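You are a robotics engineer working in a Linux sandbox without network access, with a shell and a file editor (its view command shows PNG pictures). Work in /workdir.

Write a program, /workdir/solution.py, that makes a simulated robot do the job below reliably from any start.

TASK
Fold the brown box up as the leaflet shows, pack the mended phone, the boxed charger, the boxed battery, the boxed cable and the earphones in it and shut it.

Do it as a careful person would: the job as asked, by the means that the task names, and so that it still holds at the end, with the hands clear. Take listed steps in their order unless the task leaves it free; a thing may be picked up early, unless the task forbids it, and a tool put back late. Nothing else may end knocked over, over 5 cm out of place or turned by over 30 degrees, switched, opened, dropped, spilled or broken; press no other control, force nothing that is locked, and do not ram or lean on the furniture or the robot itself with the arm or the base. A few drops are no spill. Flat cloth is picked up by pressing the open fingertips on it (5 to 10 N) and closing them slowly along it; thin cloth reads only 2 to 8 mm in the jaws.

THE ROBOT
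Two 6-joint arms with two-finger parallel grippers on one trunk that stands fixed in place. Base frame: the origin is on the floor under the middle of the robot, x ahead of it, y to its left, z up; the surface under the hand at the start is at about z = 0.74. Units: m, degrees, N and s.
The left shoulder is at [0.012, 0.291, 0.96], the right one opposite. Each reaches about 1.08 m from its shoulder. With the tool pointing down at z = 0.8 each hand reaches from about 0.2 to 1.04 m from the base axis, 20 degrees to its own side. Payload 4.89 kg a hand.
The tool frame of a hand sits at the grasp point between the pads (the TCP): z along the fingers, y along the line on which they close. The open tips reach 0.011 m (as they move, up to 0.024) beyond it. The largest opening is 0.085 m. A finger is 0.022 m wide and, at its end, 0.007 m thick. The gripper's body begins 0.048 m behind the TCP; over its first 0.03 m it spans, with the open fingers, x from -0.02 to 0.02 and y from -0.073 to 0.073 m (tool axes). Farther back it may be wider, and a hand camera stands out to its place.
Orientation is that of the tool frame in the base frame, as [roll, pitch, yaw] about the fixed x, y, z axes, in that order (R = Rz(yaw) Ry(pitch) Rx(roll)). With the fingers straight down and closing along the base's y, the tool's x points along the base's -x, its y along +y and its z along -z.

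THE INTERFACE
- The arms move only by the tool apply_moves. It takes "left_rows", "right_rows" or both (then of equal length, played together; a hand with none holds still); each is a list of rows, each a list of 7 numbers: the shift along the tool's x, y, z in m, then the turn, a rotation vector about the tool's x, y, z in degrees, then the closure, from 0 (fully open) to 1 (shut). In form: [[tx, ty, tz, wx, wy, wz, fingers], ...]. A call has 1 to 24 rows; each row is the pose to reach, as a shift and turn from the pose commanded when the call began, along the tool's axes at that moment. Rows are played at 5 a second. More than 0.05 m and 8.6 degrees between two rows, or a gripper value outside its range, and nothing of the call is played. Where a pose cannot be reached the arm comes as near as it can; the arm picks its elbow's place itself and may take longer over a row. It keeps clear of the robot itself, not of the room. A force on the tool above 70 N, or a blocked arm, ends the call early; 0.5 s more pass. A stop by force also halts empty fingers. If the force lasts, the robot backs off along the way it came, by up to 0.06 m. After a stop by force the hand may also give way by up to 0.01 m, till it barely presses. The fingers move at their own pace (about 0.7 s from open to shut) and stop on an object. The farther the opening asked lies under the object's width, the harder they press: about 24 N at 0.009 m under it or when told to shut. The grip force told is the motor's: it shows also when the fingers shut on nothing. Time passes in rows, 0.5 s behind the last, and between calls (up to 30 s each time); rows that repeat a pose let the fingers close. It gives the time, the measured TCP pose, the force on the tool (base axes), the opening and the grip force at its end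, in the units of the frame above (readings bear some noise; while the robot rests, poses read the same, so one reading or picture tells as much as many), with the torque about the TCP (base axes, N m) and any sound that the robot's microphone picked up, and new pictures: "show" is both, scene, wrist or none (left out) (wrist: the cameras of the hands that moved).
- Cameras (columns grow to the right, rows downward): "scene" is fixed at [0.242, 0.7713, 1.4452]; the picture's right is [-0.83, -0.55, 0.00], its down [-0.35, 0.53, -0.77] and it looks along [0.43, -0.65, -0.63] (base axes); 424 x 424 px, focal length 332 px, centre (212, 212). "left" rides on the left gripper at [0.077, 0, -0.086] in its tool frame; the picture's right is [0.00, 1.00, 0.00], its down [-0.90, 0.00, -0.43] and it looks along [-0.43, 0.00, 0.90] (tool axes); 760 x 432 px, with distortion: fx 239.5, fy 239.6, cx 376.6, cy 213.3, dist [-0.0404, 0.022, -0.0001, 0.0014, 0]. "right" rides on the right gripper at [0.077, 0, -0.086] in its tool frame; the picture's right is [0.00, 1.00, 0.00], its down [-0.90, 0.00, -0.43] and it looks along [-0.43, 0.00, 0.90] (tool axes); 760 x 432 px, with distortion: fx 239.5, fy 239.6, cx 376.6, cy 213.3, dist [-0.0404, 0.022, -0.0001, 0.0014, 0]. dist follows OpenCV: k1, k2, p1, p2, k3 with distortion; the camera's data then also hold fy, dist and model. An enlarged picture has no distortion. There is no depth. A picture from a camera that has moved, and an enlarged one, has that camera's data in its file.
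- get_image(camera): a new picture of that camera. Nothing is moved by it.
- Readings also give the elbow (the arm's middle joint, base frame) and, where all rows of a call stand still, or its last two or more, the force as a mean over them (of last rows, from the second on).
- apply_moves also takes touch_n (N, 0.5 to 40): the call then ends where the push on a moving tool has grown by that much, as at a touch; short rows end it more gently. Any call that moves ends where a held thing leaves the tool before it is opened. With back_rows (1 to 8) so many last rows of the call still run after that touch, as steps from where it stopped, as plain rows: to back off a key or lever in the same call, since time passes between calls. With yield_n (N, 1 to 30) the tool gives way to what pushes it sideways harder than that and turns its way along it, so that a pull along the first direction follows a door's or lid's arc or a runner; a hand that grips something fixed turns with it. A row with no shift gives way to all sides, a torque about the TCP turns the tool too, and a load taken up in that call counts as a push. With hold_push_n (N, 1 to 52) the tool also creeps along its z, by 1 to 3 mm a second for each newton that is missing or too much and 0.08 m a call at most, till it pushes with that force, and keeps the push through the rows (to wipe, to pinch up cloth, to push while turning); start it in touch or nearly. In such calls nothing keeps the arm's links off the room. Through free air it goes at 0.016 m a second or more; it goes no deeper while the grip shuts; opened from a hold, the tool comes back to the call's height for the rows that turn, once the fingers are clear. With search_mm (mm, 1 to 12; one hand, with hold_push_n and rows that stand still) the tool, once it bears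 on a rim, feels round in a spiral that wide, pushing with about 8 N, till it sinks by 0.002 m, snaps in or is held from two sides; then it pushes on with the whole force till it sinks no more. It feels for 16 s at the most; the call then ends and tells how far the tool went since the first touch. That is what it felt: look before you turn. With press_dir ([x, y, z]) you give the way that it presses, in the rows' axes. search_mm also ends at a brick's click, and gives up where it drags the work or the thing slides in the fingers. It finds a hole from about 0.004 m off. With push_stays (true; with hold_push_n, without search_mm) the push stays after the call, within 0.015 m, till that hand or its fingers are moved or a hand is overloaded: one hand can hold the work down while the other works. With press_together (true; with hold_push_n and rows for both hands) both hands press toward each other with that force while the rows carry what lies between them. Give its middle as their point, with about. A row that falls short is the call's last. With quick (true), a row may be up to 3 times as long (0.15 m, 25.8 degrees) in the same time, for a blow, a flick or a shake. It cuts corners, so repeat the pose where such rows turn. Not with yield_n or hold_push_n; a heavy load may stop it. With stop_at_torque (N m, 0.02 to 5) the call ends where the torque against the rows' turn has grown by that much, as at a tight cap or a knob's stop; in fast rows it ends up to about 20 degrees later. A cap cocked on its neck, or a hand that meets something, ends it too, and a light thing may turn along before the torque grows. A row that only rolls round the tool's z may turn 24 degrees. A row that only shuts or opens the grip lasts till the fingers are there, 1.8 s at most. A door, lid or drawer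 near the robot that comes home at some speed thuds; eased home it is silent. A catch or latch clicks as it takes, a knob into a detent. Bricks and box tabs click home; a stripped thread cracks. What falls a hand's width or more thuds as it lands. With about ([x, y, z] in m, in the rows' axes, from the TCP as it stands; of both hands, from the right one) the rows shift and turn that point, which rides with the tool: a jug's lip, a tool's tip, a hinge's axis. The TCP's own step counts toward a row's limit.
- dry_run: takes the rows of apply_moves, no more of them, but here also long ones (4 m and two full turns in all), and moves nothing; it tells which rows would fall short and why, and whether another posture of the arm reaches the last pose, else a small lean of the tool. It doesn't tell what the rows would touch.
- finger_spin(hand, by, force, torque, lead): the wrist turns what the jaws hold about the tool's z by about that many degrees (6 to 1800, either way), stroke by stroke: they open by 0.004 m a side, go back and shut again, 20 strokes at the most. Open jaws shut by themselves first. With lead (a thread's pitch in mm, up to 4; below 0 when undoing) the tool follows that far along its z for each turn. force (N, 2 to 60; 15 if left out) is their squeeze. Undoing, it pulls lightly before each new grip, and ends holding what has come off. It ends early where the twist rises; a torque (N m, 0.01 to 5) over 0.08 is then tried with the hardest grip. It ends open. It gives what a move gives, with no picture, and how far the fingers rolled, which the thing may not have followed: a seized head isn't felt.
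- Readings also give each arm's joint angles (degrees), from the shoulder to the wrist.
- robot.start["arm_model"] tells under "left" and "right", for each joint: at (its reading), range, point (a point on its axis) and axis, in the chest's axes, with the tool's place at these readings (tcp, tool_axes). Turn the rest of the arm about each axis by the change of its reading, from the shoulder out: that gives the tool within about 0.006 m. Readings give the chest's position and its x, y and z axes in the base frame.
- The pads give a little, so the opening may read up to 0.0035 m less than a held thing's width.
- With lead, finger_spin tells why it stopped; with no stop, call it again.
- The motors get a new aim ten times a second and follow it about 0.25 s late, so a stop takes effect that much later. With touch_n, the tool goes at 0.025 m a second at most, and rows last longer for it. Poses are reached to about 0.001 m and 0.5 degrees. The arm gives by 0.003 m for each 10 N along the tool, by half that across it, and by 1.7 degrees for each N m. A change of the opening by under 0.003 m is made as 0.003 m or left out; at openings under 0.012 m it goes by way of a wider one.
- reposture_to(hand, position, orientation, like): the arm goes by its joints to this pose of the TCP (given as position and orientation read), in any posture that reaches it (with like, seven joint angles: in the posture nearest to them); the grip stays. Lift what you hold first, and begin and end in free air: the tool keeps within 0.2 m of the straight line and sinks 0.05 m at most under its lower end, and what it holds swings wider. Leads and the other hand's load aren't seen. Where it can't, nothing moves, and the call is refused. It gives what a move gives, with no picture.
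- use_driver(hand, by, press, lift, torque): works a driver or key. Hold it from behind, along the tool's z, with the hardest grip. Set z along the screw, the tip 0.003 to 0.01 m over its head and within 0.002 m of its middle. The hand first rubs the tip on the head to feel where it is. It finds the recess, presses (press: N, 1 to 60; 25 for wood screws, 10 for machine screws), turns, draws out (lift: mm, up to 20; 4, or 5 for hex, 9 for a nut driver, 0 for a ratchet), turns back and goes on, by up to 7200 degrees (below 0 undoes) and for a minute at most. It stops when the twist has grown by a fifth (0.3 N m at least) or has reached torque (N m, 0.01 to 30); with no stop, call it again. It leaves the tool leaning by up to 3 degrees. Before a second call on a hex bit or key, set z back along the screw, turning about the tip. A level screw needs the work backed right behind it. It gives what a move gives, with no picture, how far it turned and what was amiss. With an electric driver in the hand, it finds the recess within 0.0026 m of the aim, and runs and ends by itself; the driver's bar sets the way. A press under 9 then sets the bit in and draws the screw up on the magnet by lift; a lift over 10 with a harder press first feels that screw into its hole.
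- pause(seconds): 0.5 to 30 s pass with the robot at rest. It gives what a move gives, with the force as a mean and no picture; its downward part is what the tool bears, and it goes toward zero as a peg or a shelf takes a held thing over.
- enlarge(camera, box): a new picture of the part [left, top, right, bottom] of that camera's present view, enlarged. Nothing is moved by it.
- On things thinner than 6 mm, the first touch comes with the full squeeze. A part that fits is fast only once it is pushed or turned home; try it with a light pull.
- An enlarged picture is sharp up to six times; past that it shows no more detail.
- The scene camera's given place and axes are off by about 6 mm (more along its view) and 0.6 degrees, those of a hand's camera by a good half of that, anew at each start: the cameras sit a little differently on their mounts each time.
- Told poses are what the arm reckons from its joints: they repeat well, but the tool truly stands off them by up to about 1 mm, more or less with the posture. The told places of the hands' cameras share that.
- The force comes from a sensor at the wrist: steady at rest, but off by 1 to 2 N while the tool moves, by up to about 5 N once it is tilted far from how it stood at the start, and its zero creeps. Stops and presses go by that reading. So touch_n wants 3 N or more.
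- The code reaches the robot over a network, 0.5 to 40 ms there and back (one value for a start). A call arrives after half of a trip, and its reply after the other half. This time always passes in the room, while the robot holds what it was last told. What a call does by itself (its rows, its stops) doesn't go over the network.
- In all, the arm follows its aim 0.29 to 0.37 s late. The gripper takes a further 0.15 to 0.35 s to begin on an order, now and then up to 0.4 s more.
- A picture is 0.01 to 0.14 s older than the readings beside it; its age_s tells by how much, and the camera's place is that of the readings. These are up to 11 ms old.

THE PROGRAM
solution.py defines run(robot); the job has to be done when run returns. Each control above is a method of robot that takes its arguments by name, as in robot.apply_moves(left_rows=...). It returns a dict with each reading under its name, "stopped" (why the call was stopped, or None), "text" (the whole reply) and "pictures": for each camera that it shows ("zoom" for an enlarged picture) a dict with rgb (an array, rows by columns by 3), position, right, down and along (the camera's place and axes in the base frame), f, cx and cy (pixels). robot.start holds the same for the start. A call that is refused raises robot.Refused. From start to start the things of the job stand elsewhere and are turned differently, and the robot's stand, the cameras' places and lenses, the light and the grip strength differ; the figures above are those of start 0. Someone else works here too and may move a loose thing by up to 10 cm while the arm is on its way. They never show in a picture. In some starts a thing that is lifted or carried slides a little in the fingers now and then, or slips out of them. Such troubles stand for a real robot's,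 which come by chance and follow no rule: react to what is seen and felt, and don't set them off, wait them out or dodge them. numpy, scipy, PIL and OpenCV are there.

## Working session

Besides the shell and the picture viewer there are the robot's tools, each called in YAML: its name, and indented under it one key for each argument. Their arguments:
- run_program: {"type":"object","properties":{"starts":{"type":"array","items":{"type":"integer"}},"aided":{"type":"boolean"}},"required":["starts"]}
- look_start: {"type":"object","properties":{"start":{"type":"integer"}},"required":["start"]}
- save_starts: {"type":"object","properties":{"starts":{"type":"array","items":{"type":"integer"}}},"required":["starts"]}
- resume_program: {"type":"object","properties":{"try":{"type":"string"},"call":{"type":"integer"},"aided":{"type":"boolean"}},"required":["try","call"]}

Start 0 reads:
t: 0.0
left_position: [0.5524, 0.0956, 1.0023]
left_orientation: [180.0, 0.0, 180.0]
left_ft_force: [0.0, 0.0, 0.0]
left_wrist_torque: [0.0, 0.0, 0.0]
left_grip_width: 0.0853
left_grip_force: 0.1
left_joint angles: [20.2, 14.1, 0.0, 94.9, 109.0, 90.0, 20.2]
left_elbow: [0.1551, 0.3781, 1.372]
right_position: [0.4303, -0.3592, 1.0296]
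right_orientation: [180.0, 0.0, 179.9]
right_ft_force: [0.0, 0.0, 0.0]
right_wrist_torque: [0.0, 0.0, 0.0]
right_grip_width: 0.0853
right_grip_force: 0.0
right_joint angles: [-11.6, -17.9, 0.0, 121.6, 103.8, 90.0, -11.6]
right_elbow: [-0.066, -0.3871, 1.365]
chest position: [0.0, 0.0, 0.9599]
chest axes: [[1.0, 0.0, 0.0], [0.0, 1.0, 0.0], [0.0, 0.0, 1.0]]
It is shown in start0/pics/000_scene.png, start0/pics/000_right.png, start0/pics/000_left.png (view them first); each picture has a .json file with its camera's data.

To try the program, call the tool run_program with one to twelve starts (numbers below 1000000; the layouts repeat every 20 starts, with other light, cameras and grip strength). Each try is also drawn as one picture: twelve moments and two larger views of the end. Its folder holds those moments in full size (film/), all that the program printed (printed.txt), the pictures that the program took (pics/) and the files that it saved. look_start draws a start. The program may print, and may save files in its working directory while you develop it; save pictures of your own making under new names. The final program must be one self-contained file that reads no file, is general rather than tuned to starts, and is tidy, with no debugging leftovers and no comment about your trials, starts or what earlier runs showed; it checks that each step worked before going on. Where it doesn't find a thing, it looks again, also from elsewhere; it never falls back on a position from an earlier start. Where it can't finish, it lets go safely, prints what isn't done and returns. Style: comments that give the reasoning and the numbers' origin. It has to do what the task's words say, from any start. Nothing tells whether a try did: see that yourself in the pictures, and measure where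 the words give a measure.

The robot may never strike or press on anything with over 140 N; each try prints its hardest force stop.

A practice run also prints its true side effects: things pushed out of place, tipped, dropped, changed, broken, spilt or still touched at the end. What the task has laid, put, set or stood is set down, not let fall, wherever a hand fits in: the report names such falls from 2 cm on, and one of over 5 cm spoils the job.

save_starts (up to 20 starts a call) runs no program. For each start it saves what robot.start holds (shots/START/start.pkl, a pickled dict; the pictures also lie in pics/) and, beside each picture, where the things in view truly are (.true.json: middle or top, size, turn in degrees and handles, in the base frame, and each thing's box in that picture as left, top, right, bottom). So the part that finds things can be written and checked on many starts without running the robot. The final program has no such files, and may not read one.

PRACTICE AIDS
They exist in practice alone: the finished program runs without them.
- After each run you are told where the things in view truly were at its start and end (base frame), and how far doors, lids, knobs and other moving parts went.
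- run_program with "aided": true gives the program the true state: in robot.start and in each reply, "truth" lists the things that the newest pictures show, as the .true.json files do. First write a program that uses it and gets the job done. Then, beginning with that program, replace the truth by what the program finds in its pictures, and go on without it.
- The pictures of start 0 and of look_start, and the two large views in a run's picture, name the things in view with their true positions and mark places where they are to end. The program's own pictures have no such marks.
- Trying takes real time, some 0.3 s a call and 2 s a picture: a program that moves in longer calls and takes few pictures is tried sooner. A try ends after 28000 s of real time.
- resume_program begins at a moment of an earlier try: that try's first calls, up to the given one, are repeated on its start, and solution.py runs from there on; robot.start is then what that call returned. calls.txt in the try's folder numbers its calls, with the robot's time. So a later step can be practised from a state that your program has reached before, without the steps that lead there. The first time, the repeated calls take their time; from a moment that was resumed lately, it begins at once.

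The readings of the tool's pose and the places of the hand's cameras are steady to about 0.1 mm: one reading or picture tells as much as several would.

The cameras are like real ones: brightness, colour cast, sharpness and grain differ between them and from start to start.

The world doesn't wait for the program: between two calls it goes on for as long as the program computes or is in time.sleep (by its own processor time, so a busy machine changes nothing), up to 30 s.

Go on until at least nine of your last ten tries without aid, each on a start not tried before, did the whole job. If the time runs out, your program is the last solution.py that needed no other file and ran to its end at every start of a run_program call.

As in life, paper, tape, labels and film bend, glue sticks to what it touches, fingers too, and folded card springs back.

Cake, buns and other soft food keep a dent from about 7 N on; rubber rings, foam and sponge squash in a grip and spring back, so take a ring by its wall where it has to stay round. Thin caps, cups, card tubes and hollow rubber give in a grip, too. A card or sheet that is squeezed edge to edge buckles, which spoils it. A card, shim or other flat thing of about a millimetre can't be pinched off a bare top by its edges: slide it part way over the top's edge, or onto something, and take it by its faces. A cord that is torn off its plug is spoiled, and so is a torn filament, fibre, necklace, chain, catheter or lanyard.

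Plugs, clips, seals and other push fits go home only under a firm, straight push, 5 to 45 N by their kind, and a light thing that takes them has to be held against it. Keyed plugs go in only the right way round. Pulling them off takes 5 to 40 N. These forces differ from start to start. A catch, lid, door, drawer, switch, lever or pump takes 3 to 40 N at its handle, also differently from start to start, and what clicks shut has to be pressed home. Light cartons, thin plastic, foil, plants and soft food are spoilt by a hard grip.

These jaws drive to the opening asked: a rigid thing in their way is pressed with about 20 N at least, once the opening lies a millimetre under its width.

```bash
cd /workdir; ls -laR . | head -50; cat start0/pics/*.json; nproc; free -g; python3 -V
```

```text
.:
total 16
drwxr-xr-x  4 agent agent 4096 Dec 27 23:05 .
drwxr-xr-x 22 root  root  4096 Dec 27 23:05 ..
drwxr-xr-x  2 agent agent 4096 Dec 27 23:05 pics
drwxr-xr-x  3 agent agent 4096 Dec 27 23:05 start0

./pics:
total 8
drwxr-xr-x 2 agent agent 4096 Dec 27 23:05 .
drwxr-xr-x 4 agent agent 4096 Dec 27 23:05 ..

./start0:
total 12
drwxr-xr-x 3 agent agent 4096 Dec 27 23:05 .
drwxr-xr-x 4 agent agent 4096 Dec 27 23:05 ..
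drwxr-xr-x 2 agent agent 4096 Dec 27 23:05 pics

./start0/pics:
total 1116
drwxr-xr-x 2 agent agent   4096 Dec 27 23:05 .
drwxr-xr-x 3 agent agent   4096 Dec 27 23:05 ..
-rw-r--r-- 1 agent agent    272 Jan  1  1970 000_left.json
-rw-r--r-- 1 agent agent 394688 Jan  1  1970 000_left.png
-rw-r--r-- 1 agent agent    273 Jan  1  1970 000_right.json
-rw-r--r-- 1 agent agent 409233 Jan  1  1970 000_right.png
-rw-r--r-- 1 agent agent    196 Jan  1  1970 000_scene.json
-rw-r--r-- 1 agent agent 313697 Jan  1  1970 000_scene.png
{"position": [0.4758, 0.0939, 1.0888], "right": [0.0014, 1.0, 0.0002], "down": [0.903, -0.0014, 0.4297], "along": [0.4297, -0.0005, -0.903], "f": 239.5, "cx": 376.6, "cy": 213.3, "fy": 239.6, "dist": [-0.0404, 0.022, -0.0001, 0.0014, 0], "model": "radial", "age_s": 0.021}{"position": [0.3533, -0.3596, 1.1159], "right": [0.0021, 1.0, 0.0011], "down": [0.9027, -0.0023, 0.4305], "along": [0.4305, 0.0001, -0.9027], "f": 239.5, "cx": 376.6, "cy": 213.3, "fy": 239.6, "dist": [-0.0404, 0.022, -0.0001, 0.0014, 0], "model": "radial", "age_s": 0.03}{"position": [0.242, 0.7713, 1.4452], "right": [-0.8331, -0.5531, 0.0], "down": [-0.35, 0.5272, -0.7743], "along": [0.4283, -0.6451, -0.6328], "f": 331.7, "cx": 212.0, "cy": 212.0, "age_s": 0.042}2
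               total        used        free      shared  buff/cache   available
Mem:               3           0           3           0           0           3
Swap:              0           0           0
Python 3.13.15
```

View /workdir/start0/pics/000_scene.png

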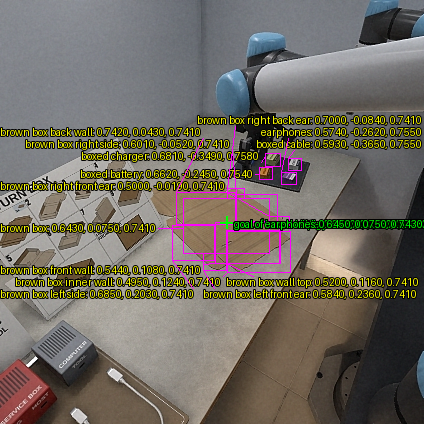

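View /workdir/start0/pics/000_right.png

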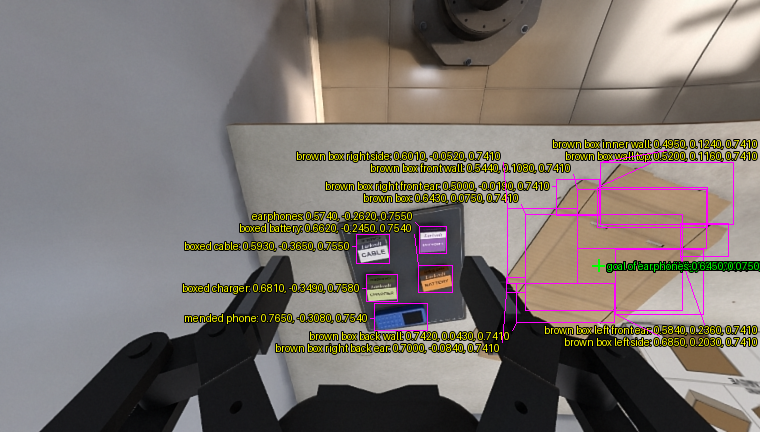

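View /workdir/start0/pics/000_left.png

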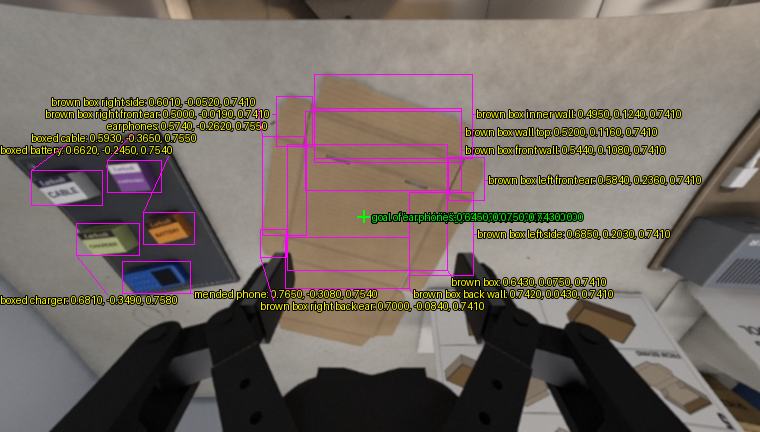

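save_starts:
  starts: [0,1,2,3,4,5,6,7,8,9,10,11,12,13,14,15,16,17,18,19]

```text
shots/0: start.pkl, pics/000_scene.true.json, pics/000_right.true.json, pics/000_left.true.json
shots/1: start.pkl, pics/000_scene.true.json, pics/000_right.true.json, pics/000_left.true.json
shots/2: start.pkl, pics/000_scene.true.json, pics/000_right.true.json, pics/000_left.true.json
shots/3: start.pkl, pics/000_scene.true.json, pics/000_right.true.json, pics/000_left.true.json
shots/4: start.pkl, pics/000_scene.true.json, pics/000_right.true.json, pics/000_left.true.json
shots/5: start.pkl, pics/000_scene.true.json, pics/000_right.true.json, pics/000_left.true.json
shots/6: start.pkl, pics/000_scene.true.json, pics/000_right.true.json, pics/000_left.true.json
shots/7: start.pkl, pics/000_scene.true.json, pics/000_right.true.json, pics/000_left.true.json
shots/8: start.pkl, pics/000_scene.true.json, pics/000_right.true.json, pics/000_left.true.json
shots/9: start.pkl, pics/000_scene.true.json, pics/000_right.true.json, pics/000_left.true.json
shots/10: start.pkl, pics/000_scene.true.json, pics/000_right.true.json, pics/000_left.true.json
shots/11: start.pkl, pics/000_scene.true.json, pics/000_right.true.json, pics/000_left.true.json
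shots/12: start.pkl, pics/000_scene.true.json, pics/000_right.true.json, pics/000_left.true.json
shots/13: start.pkl, pics/000_scene.true.json, pics/000_right.true.json, pics/000_left.true.json
shots/14: start.pkl, pics/000_scene.true.json, pics/000_right.true.json, pics/000_left.true.json
shots/15: start.pkl, pics/000_scene.true.json, pics/000_right.true.json, pics/000_left.true.json
shots/16: start.pkl, pics/000_scene.true.json, pics/000_right.true.json, pics/000_left.true.json
shots/17: start.pkl, pics/000_scene.true.json, pics/000_right.true.json, pics/000_left.true.json
shots/18: start.pkl, pics/000_scene.true.json, pics/000_right.true.json, pics/000_left.true.json
shots/19: start.pkl, pics/000_scene.true.json, pics/000_right.true.json, pics/000_left.true.json
```

look_start:
  start: 1

```text
t: 0.0
left_position: [0.5478, 0.3432, 0.9896]
left_orientation: [-179.9, 0.0, 179.9]
left_ft_force: [0.0, 0.0, 0.0]
left_wrist_torque: [0.0, 0.0, 0.0]
left_grip_width: 0.0851
left_grip_force: 0.1
left_joint angles: [-6.8, 1.9, 0.0, 111.1, 113.0, 89.9, -7.0]
left_elbow: [0.075, 0.415, 1.3849]
right_position: [0.5824, -0.1597, 1.0357]
right_orientation: [179.9, 0.1, 180.0]
right_ft_force: [0.0, 0.0, 0.0]
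right_wrist_torque: [0.0, 0.0, 0.0]
right_grip_width: 0.0851
right_grip_force: 0.1
right_joint angles: [13.2, 12.0, 0.0, 92.5, 104.6, 90.0, 13.2]
right_elbow: [0.1441, -0.393, 1.3759]
chest position: [0.0003, -0.0001, 0.96]
chest axes: [[1.0, 0.0, 0.0], [0.0, 1.0, 0.0], [0.0, 0.0, 1.0]]
pictures: runs/002_start1/pics/000_scene.png, runs/002_start1/pics/000_right.png, runs/002_start1/pics/000_left.png
```

```bash
cd /workdir; ls shots/0/pics; cat shots/0/pics/*.true.json; python3 -c "
import pickle
d=pickle.load(open('shots/0/start.pkl','rb'))
for k,v in d.items():
    if k!='pictures': print(k, v)
print(d['pictures']['left'].keys())
"; pip list 2>/dev/null
```

```text
000_left.json
000_left.png
000_left.true.json
000_right.json
000_right.png
000_right.true.json
000_scene.json
000_scene.png
000_scene.true.json
{"time_s": 0.0, "things": [{"name": "brown box", "centre": [0.643, 0.075, 0.741], "size": [0.223, 0.163, 0.003], "yaw": -108.0, "tilt": 0, "foot_top_z": [0.74, 0.743], "box": [287, 144, 447, 270]}, {"name": "mended phone", "centre": [0.765, -0.308, 0.754], "size": [0.104, 0.043, 0.016], "yaw": 103.0, "tilt": 0, "foot_top_z": [0.746, 0.762], "box": [122, 261, 190, 293]}, {"name": "brown box inside", "top": [0.645, 0.075, 0.743], "size": [0.196, 0.126], "yaw": -108.0}, {"name": "boxed charger", "centre": [0.681, -0.349, 0.758], "size": [0.056, 0.042, 0.024], "yaw": 96.0, "tilt": 0, "foot_top_z": [0.746, 0.77], "box": [76, 223, 139, 255]}, {"name": "boxed battery", "centre": [0.662, -0.245, 0.754], "size": [0.056, 0.04, 0.016], "yaw": 105.0, "tilt": 0, "foot_top_z": [0.746, 0.762], "box": [143, 212, 194, 244]}, {"name": "boxed cable", "centre": [0.593, -0.365, 0.755], "size": [0.052, 0.038, 0.019], "yaw": 102.0, "tilt": 0, "foot_top_z": [0.746, 0.765], "box": [31, 170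, 102, 205]}, {"name": "earphones", "centre": [0.574, -0.262, 0.755], "size": [0.044, 0.04, 0.019], "yaw": 94.0, "tilt": 0, "foot_top_z": [0.746, 0.765], "box": [107, 160, 161, 192]}, {"name": "brown box front wall", "centre": [0.544, 0.108, 0.741], "moves": "turns", "axis": [0.31, 0.95, 0.0], "pivot": [0.566, 0.101, 0.741], "now": -0.0, "shut_open": [90.0, 0.0], "box": [305, 111, 461, 190]}, {"name": "brown box wall top", "centre": [0.52, 0.116, 0.741], "moves": "turns", "axis": [0.31, 0.95, 0.0], "pivot": [0.523, 0.115, 0.741], "now": -0.0, "shut_open": [90.0, 0.0], "box": [314, 108, 461, 162]}, {"name": "brown box inner wall", "centre": [0.495, 0.124, 0.741], "handles": [[0.482, 0.128, 0.741]], "moves": "turns", "axis": [0.31, 0.95, 0.0], "pivot": [0.516, 0.117, 0.741], "now": -0.0, "shut_open": [90.0, 0.0], "box": [314, 74, 472, 158]}, {"name": "brown box right front ear", "centre": [0.5, -0.019, 0.741], "handles": [[0.48, -0.008, 0.741]], "moves": "turns", "axis": [0.31, 0.95, 0.0], "pivot": [0.527, -0.028, 0.741], "now": -0.0, "shut_open": [90.0, 0.0], "box": [276, 96, 312, 146]}, {"name": "brown box left front ear", "centre": [0.584, 0.236, 0.741], "handles": [[0.56, 0.234, 0.741]], "moves": "turns", "axis": [0.31, 0.95, 0.0], "pivot": [0.611, 0.228, 0.741], "now": -0.0, "shut_open": [90.0, 0.0], "box": [448, 157, 484, 200]}, {"name": "brown box right side", "centre": [0.601, -0.052, 0.741], "moves": "turns", "axis": [-0.95, 0.31, 0.0], "pivot": [0.608, -0.031, 0.741], "now": 0.0, "shut_open": [90.0, 0.0], "box": [262, 136, 306, 235]}, {"name": "brown box left side", "centre": [0.685, 0.203, 0.741], "moves": "turns", "axis": [0.95, -0.31, 0.0], "pivot": [0.678, 0.181, 0.741], "now": 0.0, "shut_open": [90.0, 0.0], "box": [409, 192, 473, 275]}, {"name": "brown box back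 wall", "centre": [0.742, 0.043, 0.741], "moves": "turns", "axis": [-0.31, -0.95, 0.0], "pivot": [0.721, 0.05, 0.741], "now": -0.0, "shut_open": [90.0, 0.0], "box": [285, 237, 409, 288]}, {"name": "brown box right back ear", "centre": [0.7, -0.084, 0.741], "handles": [[0.719, -0.086, 0.741]], "moves": "turns", "axis": [-0.31, -0.95, 0.0], "pivot": [0.675, -0.077, 0.741], "now": 0.0, "shut_open": [90.0, 0.0], "box": [260, 229, 286, 257]}]}{"time_s": 0.0, "things": [{"name": "brown box", "centre": [0.643, 0.075, 0.741], "size": [0.223, 0.163, 0.003], "yaw": -108.0, "tilt": 0, "foot_top_z": [0.74, 0.743], "box": [525, 214, 682, 310]}, {"name": "mended phone", "centre": [0.765, -0.308, 0.754], "size": [0.104, 0.043, 0.016], "yaw": 103.0, "tilt": 0, "foot_top_z": [0.746, 0.762], "box": [374, 303, 427, 330]}, {"name": "brown box inside", "top": [0.645, 0.075, 0.743], "size": [0.196, 0.126], "yaw": -108.0}, {"name": "boxed charger", "centre": [0.681, -0.349, 0.758], "size": [0.056, 0.042, 0.024], "yaw": 96.0, "tilt": 0, "foot_top_z": [0.746, 0.77], "box": [366, 274, 397, 301]}, {"name": "boxed battery", "centre": [0.662, -0.245, 0.754], "size": [0.056, 0.04, 0.016], "yaw": 105.0, "tilt": 0, "foot_top_z": [0.746, 0.762], "box": [418, 265, 452, 292]}, {"name": "boxed cable", "centre": [0.593, -0.365, 0.755], "size": [0.052, 0.038, 0.019], "yaw": 102.0, "tilt": 0, "foot_top_z": [0.746, 0.765], "box": [356, 234, 389, 263]}, {"name": "earphones", "centre": [0.574, -0.262, 0.755], "size": [0.044, 0.04, 0.019], "yaw": 94.0, "tilt": 0, "foot_top_z": [0.746, 0.765], "box": [419, 226, 446, 253]}, {"name": "brown box front wall", "centre": [0.544, 0.108, 0.741], "moves": "turns", "axis": [0.31, 0.95, 0.0], "pivot": [0.566, 0.101, 0.741], "now": -0.0, "shut_open": [90.0, 0.0], "box": [577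, 189, 706, 248]}, {"name": "brown box wall top", "centre": [0.52, 0.116, 0.741], "moves": "turns", "axis": [0.31, 0.95, 0.0], "pivot": [0.523, 0.115, 0.741], "now": -0.0, "shut_open": [90.0, 0.0], "box": [597, 187, 707, 227]}, {"name": "brown box inner wall", "centre": [0.495, 0.124, 0.741], "handles": [[0.482, 0.128, 0.741]], "moves": "turns", "axis": [0.31, 0.95, 0.0], "pivot": [0.516, 0.117, 0.741], "now": -0.0, "shut_open": [90.0, 0.0], "box": [600, 162, 733, 224]}, {"name": "brown box right front ear", "centre": [0.5, -0.019, 0.741], "handles": [[0.48, -0.008, 0.741]], "moves": "turns", "axis": [0.31, 0.95, 0.0], "pivot": [0.527, -0.028, 0.741], "now": -0.0, "shut_open": [90.0, 0.0], "box": [556, 179, 599, 215]}, {"name": "brown box left front ear", "centre": [0.584, 0.236, 0.741], "handles": [[0.56, 0.234, 0.741]], "moves": "turns", "axis": [0.31, 0.95, 0.0], "pivot": [0.611, 0.228, 0.741], "now": -0.0, "shut_open": [90.0, 0.0], "box": [680, 223, 728, 256]}, {"name": "brown box right side", "centre": [0.601, -0.052, 0.741], "moves": "turns", "axis": [-0.95, 0.31, 0.0], "pivot": [0.608, -0.031, 0.741], "now": 0.0, "shut_open": [90.0, 0.0], "box": [507, 208, 577, 283]}, {"name": "brown box left side", "centre": [0.685, 0.203, 0.741], "moves": "turns", "axis": [0.95, -0.31, 0.0], "pivot": [0.678, 0.181, 0.741], "now": 0.0, "shut_open": [90.0, 0.0], "box": [615, 249, 703, 314]}, {"name": "brown box back wall", "centre": [0.742, 0.043, 0.741], "moves": "turns", "axis": [-0.31, -0.95, 0.0], "pivot": [0.721, 0.05, 0.741], "now": -0.0, "shut_open": [90.0, 0.0], "box": [516, 283, 614, 322]}, {"name": "brown box right back ear", "centre": [0.7, -0.084, 0.741], "handles": [[0.719, -0.086, 0.741]], "moves": "turns", "axis": [-0.31, -0.95, 0.0], "pivot": [0.675, -0.077, 0.741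], "now": 0.0, "shut_open": [90.0, 0.0], "box": [506, 277, 525, 292]}]}{"time_s": 0.0, "things": [{"name": "brown box", "centre": [0.643, 0.075, 0.741], "size": [0.223, 0.163, 0.003], "yaw": -108.0, "tilt": 0, "foot_top_z": [0.74, 0.743], "box": [183, 198, 269, 253]}, {"name": "mended phone", "centre": [0.765, -0.308, 0.754], "size": [0.104, 0.043, 0.016], "yaw": 103.0, "tilt": 0, "foot_top_z": [0.746, 0.762]}, {"name": "brown box inside", "top": [0.645, 0.075, 0.743], "size": [0.196, 0.126], "yaw": -108.0}, {"name": "boxed charger", "centre": [0.681, -0.349, 0.758], "size": [0.056, 0.042, 0.024], "yaw": 96.0, "tilt": 0, "foot_top_z": [0.746, 0.77], "box": [265, 153, 280, 166]}, {"name": "boxed battery", "centre": [0.662, -0.245, 0.754], "size": [0.056, 0.04, 0.016], "yaw": 105.0, "tilt": 0, "foot_top_z": [0.746, 0.762], "box": [259, 167, 272, 179]}, {"name": "boxed cable", "centre": [0.593, -0.365, 0.755], "size": [0.052, 0.038, 0.019], "yaw": 102.0, "tilt": 0, "foot_top_z": [0.746, 0.765], "box": [288, 158, 301, 170]}, {"name": "earphones", "centre": [0.574, -0.262, 0.755], "size": [0.044, 0.04, 0.019], "yaw": 94.0, "tilt": 0, "foot_top_z": [0.746, 0.765], "box": [281, 172, 296, 184]}, {"name": "brown box front wall", "centre": [0.544, 0.108, 0.741], "moves": "turns", "axis": [0.31, 0.95, 0.0], "pivot": [0.566, 0.101, 0.741], "now": -0.0, "shut_open": [90.0, 0.0], "box": [215, 222, 279, 263]}, {"name": "brown box wall top", "centre": [0.52, 0.116, 0.741], "moves": "turns", "axis": [0.31, 0.95, 0.0], "pivot": [0.523, 0.115, 0.741], "now": -0.0, "shut_open": [90.0, 0.0], "box": [226, 230, 280, 263]}, {"name": "brown box inner wall", "centre": [0.495, 0.124, 0.741], "handles": [[0.482, 0.128, 0.741]], "moves": "turns", "axis": [0.31, 0.95, 0.0], "pivot": [0.516, 0.117, 0.741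], "now": -0.0, "shut_open": [90.0, 0.0], "box": [227, 231, 290, 272]}, {"name": "brown box right front ear", "centre": [0.5, -0.019, 0.741], "handles": [[0.48, -0.008, 0.741]], "moves": "turns", "axis": [0.31, 0.95, 0.0], "pivot": [0.527, -0.028, 0.741], "now": -0.0, "shut_open": [90.0, 0.0], "box": [269, 216, 289, 231]}, {"name": "brown box left front ear", "centre": [0.584, 0.236, 0.741], "handles": [[0.56, 0.234, 0.741]], "moves": "turns", "axis": [0.31, 0.95, 0.0], "pivot": [0.611, 0.228, 0.741], "now": -0.0, "shut_open": [90.0, 0.0], "box": [203, 253, 226, 270]}, {"name": "brown box right side", "centre": [0.601, -0.052, 0.741], "moves": "turns", "axis": [-0.95, 0.31, 0.0], "pivot": [0.608, -0.031, 0.741], "now": 0.0, "shut_open": [90.0, 0.0], "box": [236, 194, 277, 221]}, {"name": "brown box left side", "centre": [0.685, 0.203, 0.741], "moves": "turns", "axis": [0.95, -0.31, 0.0], "pivot": [0.678, 0.181, 0.741], "now": 0.0, "shut_open": [90.0, 0.0], "box": [172, 225, 214, 260]}, {"name": "brown box back wall", "centre": [0.742, 0.043, 0.741], "moves": "turns", "axis": [-0.31, -0.95, 0.0], "pivot": [0.721, 0.05, 0.741], "now": -0.0, "shut_open": [90.0, 0.0], "box": [176, 192, 235, 224]}, {"name": "brown box right back ear", "centre": [0.7, -0.084, 0.741], "handles": [[0.719, -0.086, 0.741]], "moves": "turns", "axis": [-0.31, -0.95, 0.0], "pivot": [0.675, -0.077, 0.741], "now": 0.0, "shut_open": [90.0, 0.0], "box": [227, 188, 244, 198]}]}stopped None
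text t: 0.0
left_position: [0.5524, 0.0956, 1.0023]
left_orientation: [180.0, 0.0, 180.0]
left_ft_force: [0.0, 0.0, 0.0]
left_wrist_torque: [0.0, 0.0, 0.0]
left_grip_width: 0.0853
left_grip_force: 0.1
left_joint angles: [20.2, 14.1, 0.0, 94.9, 109.0, 90.0, 20.2]
left_elbow: [0.1551, 0.3781, 1.372]
right_position: [0.4303, -0.3592, 1.0296]
right_orientation: [180.0, 0.0, 179.9]
right_ft_force: [0.0, 0.0, 0.0]
right_wrist_torque: [0.0, 0.0, 0.0]
right_grip_width: 0.0853
right_grip_force: 0.0
right_joint angles: [-11.6, -17.9, 0.0, 121.6, 103.8, 90.0, -11.6]
right_elbow: [-0.066, -0.3871, 1.365]
chest position: [0.0, 0.0, 0.9599]
chest axes: [[1.0, 0.0, 0.0], [0.0, 1.0, 0.0], [0.0, 0.0, 1.0]]
t 0.0
left_position [0.5524, 0.0956, 1.0023]
left_orientation [180.0, 0.0, 180.0]
left_ft_force [0.0, 0.0, 0.0]
left_wrist_torque [0.0, 0.0, 0.0]
left_grip_width 0.0853
left_grip_force 0.1
left_joint angles [20.2, 14.1, 0.0, 94.9, 109.0, 90.0, 20.2]
left_elbow [0.1551, 0.3781, 1.372]
right_position [0.4303, -0.3592, 1.0296]
right_orientation [180.0, 0.0, 179.9]
right_ft_force [0.0, 0.0, 0.0]
right_wrist_torque [0.0, 0.0, 0.0]
right_grip_width 0.0853
right_grip_force 0.0
right_joint angles [-11.6, -17.9, 0.0, 121.6, 103.8, 90.0, -11.6]
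right_elbow [-0.066, -0.3871, 1.365]
chest position [0.0, 0.0, 0.9599]
chest axes [[1.0, 0.0, 0.0], [0.0, 1.0, 0.0], [0.0, 0.0, 1.0]]
arm_model {'left': {'at': [20.24, 14.1, 0.0, 94.94, 109.04, 89.99, 20.24], 'range': [[-170.0, 170.0], [-95.0, 112.0], [0.0, 0.0], [2.0, 164.0], [-66.0, 273.0], [-170.0, 170.0], [-175.0, 175.0]], 'point': [[0.06, 0.42, 0.0], [0.0123, 0.2905, 0.0], [0.0123, 0.2905, 0.0], [0.1547, 0.3776, 0.4122], [0.5024, 0.2494, 0.2843], [0.4585, 0.1302, 0.2843], [0.5523, 0.0956, 0.1843]], 'axis': [[0.0, 0.0, -1.0], [0.346, 0.9382, 0.0], [0.0, 0.0, 0.0], [0.346, 0.9382, 0.0], [-0.346, -0.9382, 0.0], [0.9382, -0.346, 0.0], [0.0001, 0.0002, 1.0]], 'slides': [False, False, False, False, False, False, False], 'tcp': [0.5523, 0.0956, 0.0422], 'tool_axes': [[-1.0, -0.0001, 0.0001], [-0.0001, 1.0, -0.0002], [-0.0001, -0.0002, -1.0]]}, 'right': {'at': [-11.63, -17.87, 0.0, 121.58, 103.75, 89.97, -11.58], 'range': [[-170.0, 170.0], [-95.0, 112.0], [0.0, 0.0], [2.0, 164.0], [-66.0, 273.0], [-170.0, 170.0], [-175.0, 175.0]], 'point': [[0.06, -0.42, 0.0], [0.0878, -0.2848, 0.0], [0.0878, -0.2848, 0.0], [-0.0663, -0.3869, 0.4045], [0.3067, -0.4636, 0.3116], [0.3323, -0.3392, 0.3116], [0.4303, -0.3594, 0.2116]], 'axis': [[0.0, 0.0, 1.0], [0.2016, 0.9795, 0.0], [0.0, 0.0, 0.0], [0.2016, 0.9795, 0.0], [-0.2016, -0.9795, 0.0], [-0.9795, 0.2016, -0.0007], [0.0008, 0.0004, -1.0]], 'slides': [False, False, False, False, False, False, False], 'tcp': [0.4304, -0.3593, 0.0696], 'tool_axes': [[-1.0, 0.0009, -0.0008], [0.0009, 1.0, 0.0004], [0.0008, 0.0004, -1.0]]}}
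dict_keys(['position', 'right', 'down', 'along', 'f', 'cx', 'cy', 'fy', 'dist', 'model', 'age_s', 'rgb'])
```

View /workdir/runs/002_start1/pics/000_scene.png

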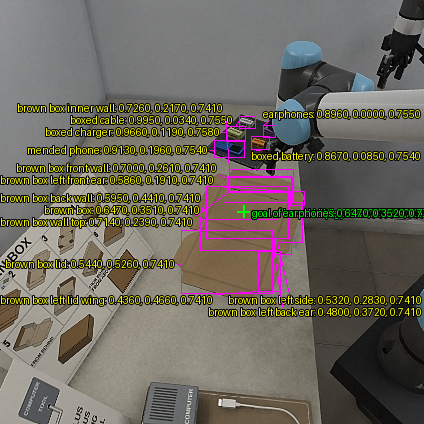

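View /workdir/runs/002_start1/pics/000_left.png

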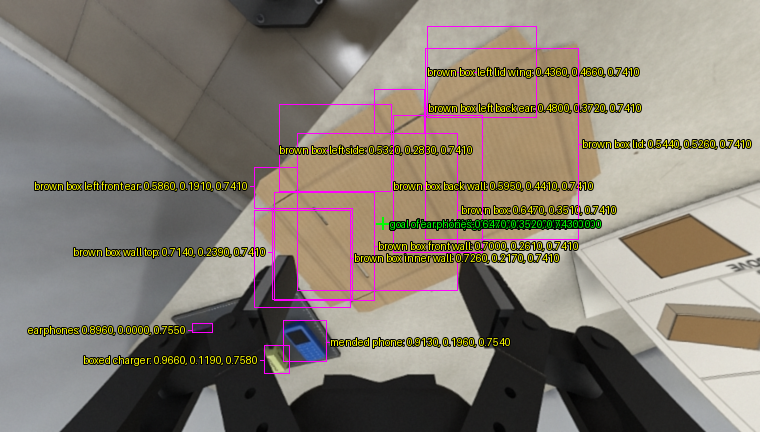

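```bash
cd /workdir; cat > /workdir/overview.py <<'E'
import json,pickle,numpy as np
from PIL import Image
for s in range(20):
    T={}
    for c in ['scene','left','right']:
        for t in json.load(open(f'shots/{s}/pics/000_{c}.true.json'))['things']: T.setdefault(t['name'],t)
    d=pickle.load(open(f'shots/{s}/start.pkl','rb'))
    b=T['brown box']
    fw=T.get('brown box front wall',{}).get('centre')
    ang=np.degrees(np.arctan2(b['centre'][1]-fw[1],b['centre'][0]-fw[0])) if fw else None
    print(s,b['centre'],b['size'],b['yaw'],'front->back',round(ang),'phone',T.get('mended phone',{}).get('centre'),'cable',T.get('boxed cable',{}).get('centre'),'L',d['left_position'],'R',d['right_position'],d['chest position'], np.round(d['pictures']['scene']['position'],2))
ims=[Image.fromarray(pickle.load(open(f'shots/{s}/start.pkl','rb'))['pictures']['scene']['rgb']) for s in range(20)]
W=Image.new('RGB',(424*5,424*4))
for i,m in enumerate(ims): W.paste(m,(424*(i%5),424*(i//5)))
W.save('pics/all_scene.png')
E
python3 overview.py
```

```text
0 [0.643, 0.075, 0.741] [0.223, 0.163, 0.003] -108.0 front->back -18 phone [0.765, -0.308, 0.754] cable [0.593, -0.365, 0.755] L [0.5524, 0.0956, 1.0023] R [0.4303, -0.3592, 1.0296] [0.0, 0.0, 0.9599] [0.24 0.77 1.45]
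1 [0.647, 0.351, 0.741] [0.223, 0.163, 0.003] 31.0 front->back 120 phone [0.913, 0.196, 0.754] cable [0.995, 0.034, 0.755] L [0.5478, 0.3432, 0.9896] R [0.5824, -0.1597, 1.0357] [0.0003, -0.0001, 0.96] [0.05 0.98 1.63]
2 [0.679, -0.011, 0.741] [0.223, 0.163, 0.003] -93.0 front->back -3 phone [0.622, -0.313, 0.754] cable [0.803, -0.323, 0.755] L [0.6457, 0.0379, 0.989] R [0.4236, -0.3671, 1.0158] [0.0001, -0.0, 0.9597] [0.13 0.84 1.16]
3 [0.484, -0.044, 0.741] [0.223, 0.163, 0.003] -70.0 front->back 19 phone [0.697, -0.332, 0.754] cable [0.592, -0.48, 0.755] L [0.5589, -0.0409, 1.0268] R [0.403, -0.3896, 1.0769] [-0.0, 0.0, 0.9599] [-0.28  0.94  2.26]
4 [0.583, -0.06, 0.741] [0.223, 0.163, 0.003] -109.0 front->back -19 phone [0.545, -0.514, 0.754] cable [0.493, -0.34, 0.755] L [0.5601, -0.0173, 0.9794] R [0.4621, -0.455, 1.0136] [0.0001, -0.0001, 0.9598] [0.41 0.7  1.5 ]
5 [0.616, -0.017, 0.741] [0.223, 0.163, 0.003] -66.0 front->back 24 phone [0.558, -0.322, 0.754] cable [0.735, -0.365, 0.755] L [0.5597, 0.0254, 1.0165] R [0.4389, -0.3484, 1.0294] [0.0001, -0.0001, 0.9599] [0.05 0.74 1.42]Traceback (most recent call last):
  File "/workdir/overview.py", line 11, in <module>
    print(s,b['centre'],b['size'],b['yaw'],'front->back',round(ang),'phone',T.get('mended phone',{}).get('centre'),'cable',T.get('boxed cable',{}).get('centre'),'L',d['left_position'],'R',d['right_position'],d['chest position'], np.round(d['pictures']['scene']['position'],2))
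                                                         ~~~~~^^^^^
TypeError: type NoneType doesn't define __round__ method
```

View /workdir/pics/all_scene.png

```text
The path /workdir/pics/all_scene.png does not exist. Please provide a valid path.
```

```bash
cd /workdir; sed -i 's/round(ang)/ang and round(ang)/' overview.py; python3 overview.py; python3 - <<'E'
import json
names={}
for s in range(20):
    for c in ['scene','left','right']:
        for t in json.load(open(f'/workdir/shots/{s}/pics/000_{c}.true.json'))['things']: names.setdefault(t['name'],set()).add(s)
for k,v in names.items(): print(k,sorted(v))
E
```

```text
0 [0.643, 0.075, 0.741] [0.223, 0.163, 0.003] -108.0 front->back -18 phone [0.765, -0.308, 0.754] cable [0.593, -0.365, 0.755] L [0.5524, 0.0956, 1.0023] R [0.4303, -0.3592, 1.0296] [0.0, 0.0, 0.9599] [0.24 0.77 1.45]
1 [0.647, 0.351, 0.741] [0.223, 0.163, 0.003] 31.0 front->back 120 phone [0.913, 0.196, 0.754] cable [0.995, 0.034, 0.755] L [0.5478, 0.3432, 0.9896] R [0.5824, -0.1597, 1.0357] [0.0003, -0.0001, 0.96] [0.05 0.98 1.63]
2 [0.679, -0.011, 0.741] [0.223, 0.163, 0.003] -93.0 front->back -3 phone [0.622, -0.313, 0.754] cable [0.803, -0.323, 0.755] L [0.6457, 0.0379, 0.989] R [0.4236, -0.3671, 1.0158] [0.0001, -0.0, 0.9597] [0.13 0.84 1.16]
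3 [0.484, -0.044, 0.741] [0.223, 0.163, 0.003] -70.0 front->back 19 phone [0.697, -0.332, 0.754] cable [0.592, -0.48, 0.755] L [0.5589, -0.0409, 1.0268] R [0.403, -0.3896, 1.0769] [-0.0, 0.0, 0.9599] [-0.28  0.94  2.26]
4 [0.583, -0.06, 0.741] [0.223, 0.163, 0.003] -109.0 front->back -19 phone [0.545, -0.514, 0.754] cable [0.493, -0.34, 0.755] L [0.5601, -0.0173, 0.9794] R [0.4621, -0.455, 1.0136] [0.0001, -0.0001, 0.9598] [0.41 0.7  1.5 ]
5 [0.616, -0.017, 0.741] [0.223, 0.163, 0.003] -66.0 front->back 24 phone [0.558, -0.322, 0.754] cable [0.735, -0.365, 0.755] L [0.5597, 0.0254, 1.0165] R [0.4389, -0.3484, 1.0294] [0.0001, -0.0001, 0.9599] [0.05 0.74 1.42]
6 [0.475, -0.141, 0.741] [0.223, 0.163, 0.003] -99.0 front->back None phone [0.615, -0.405, 0.754] cable [0.594, -0.585, 0.755] L [0.5603, -0.0127, 1.0402] R [0.4628, -0.53, 0.9978] [-0.0001, -0.0, 0.9599] [0.21 0.84 1.28]
7 [0.57, 0.38, 0.741] [0.223, 0.163, 0.003] -63.0 front->back 28 phone [0.813, 0.176, 0.754] cable [0.994, 0.189, 0.755] L [0.6289, 0.4455, 1.0614] R [0.5526, -0.096, 1.0646] [-0.0, 0.0, 0.96] [-0.84  0.93  1.88]
8 [0.486, -0.086, 0.741] [0.223, 0.163, 0.003] -103.0 front->back -13 phone [0.648, -0.431, 0.754] cable [0.567, -0.593, 0.755] L [0.5568, -0.0607, 1.0583] R [0.3493, -0.5274, 1.0209] [-0.0001, -0.0, 0.96] [-0.02  0.66  1.44]
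9 [0.569, -0.119, 0.741] [0.223, 0.163, 0.003] -79.0 front->back 11 phone [0.535, -0.551, 0.754] cable [0.587, -0.377, 0.755] L [0.4673, -0.0816, 1.019] R [0.3499, -0.5011, 1.0707] [0.0002, -0.0, 0.9599] [-0.14  0.97  2.13]
10 [0.606, -0.025, 0.741] [0.223, 0.163, 0.003] -3.0 front->back 88 phone [0.741, -0.54, 0.754] cable [0.607, -0.416, 0.755] L [0.5582, -0.0509, 1.0567] R [0.3539, -0.4353, 1.0433] [-0.0, -0.0001, 0.9603] [0.01 0.65 1.42]
11 [0.656, -0.038, 0.741] [0.223, 0.163, 0.003] -106.0 front->back -16 phone [0.697, -0.319, 0.754] cable [0.74, -0.496, 0.755] L [0.5578, 0.055, 1.0705] R [0.5459, -0.4983, 0.9839] [0.0, 0.0, 0.9601] [0.2  0.76 1.44]
12 [0.599, -0.018, 0.741] [0.223, 0.163, 0.003] -88.0 front->back 2 phone [0.53, -0.305, 0.754] cable [0.71, -0.329, 0.755] L [0.5555, 0.0757, 1.0323] R [0.4242, -0.3655, 1.0586] [0.0, -0.0001, 0.9601] [0.68 0.88 1.59]
13 [0.641, -0.051, 0.741] [0.223, 0.163, 0.003] -61.0 front->back 29 phone [0.86, -0.431, 0.754] cable [0.679, -0.436, 0.755] L [0.6574, 0.0887, 0.9895] R [0.3739, -0.418, 1.0459] [-0.0001, 0.0001, 0.9601] [0.39 0.89 1.43]
14 [0.47, -0.106, 0.741] [0.223, 0.163, 0.003] -72.0 front->back 17 phone [0.542, -0.35, 0.754] cable [0.692, -0.452, 0.755] L [0.4697, -0.0635, 0.9852] R [0.3611, -0.4875, 1.042] [-0.0002, -0.0001, 0.96] [0.06 0.75 1.43]
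15 [0.561, 0.025, 0.741] [0.223, 0.163, 0.003] -102.0 front->back -12 phone [0.653, -0.287, 0.754] cable [0.803, -0.39, 0.755] L [0.6468, 0.0127, 0.9918] R [0.4763, -0.3713, 1.022] [-0.0002, -0.0, 0.96] [0.07 1.37 1.89]
16 [0.69, 0.054, 0.741] [0.223, 0.163, 0.003] -96.0 front->back -6 phone [0.748, -0.405, 0.754] cable [0.721, -0.225, 0.755] L [0.5469, 0.1237, 0.9846] R [0.6485, -0.3773, 1.0716] [0.0001, -0.0001, 0.96] [0.36 0.81 1.48]
17 [0.551, 0.032, 0.741] [0.223, 0.163, 0.003] -104.0 front->back -14 phone [0.744, -0.255, 0.754] cable [0.705, -0.433, 0.755] L [0.6261, 0.0607, 0.9805] R [0.4026, -0.3905, 1.0313] [0.0001, -0.0001, 0.96] [0.22 0.79 1.5 ]
18 [0.635, -0.011, 0.741] [0.223, 0.163, 0.003] -79.0 front->back 11 phone [0.791, -0.365, 0.754] cable [0.618, -0.423, 0.755] L [0.5549, 0.0785, 1.0789] R [0.4727, -0.411, 1.038] [-0.0001, -0.0001, 0.9599] [0.4  1.12 1.73]
19 [0.591, 0.065, 0.741] [0.223, 0.163, 0.003] -125.0 front->back -35 phone [0.58, -0.243, 0.754] cable [0.588, -0.424, 0.755] L [0.5599, 0.0139, 1.0571] R [0.4786, -0.3593, 1.0674] [0.0001, -0.0001, 0.9601] [-0.18  0.86  2.34]
brown box [0, 1, 2, 3, 4, 5, 6, 7, 8, 9, 10, 11, 12, 13, 14, 15, 16, 17, 18, 19]
mended phone [0, 1, 2, 3, 4, 5, 6, 7, 8, 9, 10, 11, 12, 13, 14, 15, 16, 17, 18, 19]
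brown box inside [0, 1, 2, 3, 4, 5, 6, 7, 8, 9, 10, 11, 12, 13, 14, 15, 16, 17, 18, 19]
boxed charger [0, 1, 2, 3, 4, 5, 6, 7, 8, 9, 10, 11, 12, 13, 14, 15, 16, 17, 18, 19]
boxed battery [0, 1, 2, 3, 4, 5, 6, 7, 8, 9, 10, 11, 12, 13, 14, 15, 16, 17, 18, 19]
boxed cable [0, 1, 2, 3, 4, 5, 6, 7, 8, 9, 10, 11, 12, 13, 14, 15, 16, 17, 18, 19]
earphones [0, 1, 2, 3, 4, 5, 6, 7, 8, 9, 10, 11, 12, 13, 14, 15, 16, 17, 18, 19]
brown box front wall [0, 1, 2, 3, 4, 5, 7, 8, 9, 10, 11, 12, 13, 14, 15, 16, 17, 18, 19]
brown box wall top [0, 1, 2, 4, 5, 9, 10, 11, 12, 13, 14, 16, 18, 19]
brown box inner wall [0, 1, 2, 4, 5, 9, 10, 11, 12, 14, 16, 18, 19]
brown box right front ear [0, 2, 5, 9, 10, 11, 16, 18, 19]
brown box left front ear [0, 1, 2, 4, 5, 6, 9, 10, 11, 12, 13, 14, 16, 17, 18]
brown box right side [0, 2, 3, 4, 5, 6, 7, 8, 9, 10, 11, 12, 14, 15, 16, 17, 19]
brown box left side [0, 1, 2, 3, 4, 5, 6, 7, 8, 9, 10, 11, 12, 13, 14, 15, 16, 17, 18, 19]
brown box back wall [0, 1, 2, 3, 4, 5, 6, 7, 8, 9, 10, 11, 12, 13, 14, 15, 16, 17, 18, 19]
brown box right back ear [0, 3, 6, 7, 8, 15, 17, 19]
brown box left back ear [1, 2, 3, 4, 5, 6, 7, 8, 9, 10, 12, 13, 14, 15, 17, 18]
brown box left lid wing [1, 3, 6, 7, 8, 13, 15, 17]
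brown box lid [1, 3, 6, 7, 8, 13, 14, 15, 17]
brown box right lid wing [3, 7, 15]
small black mat [4, 6, 8, 11, 12, 16, 18, 19]
brown box lid flap [13]
```

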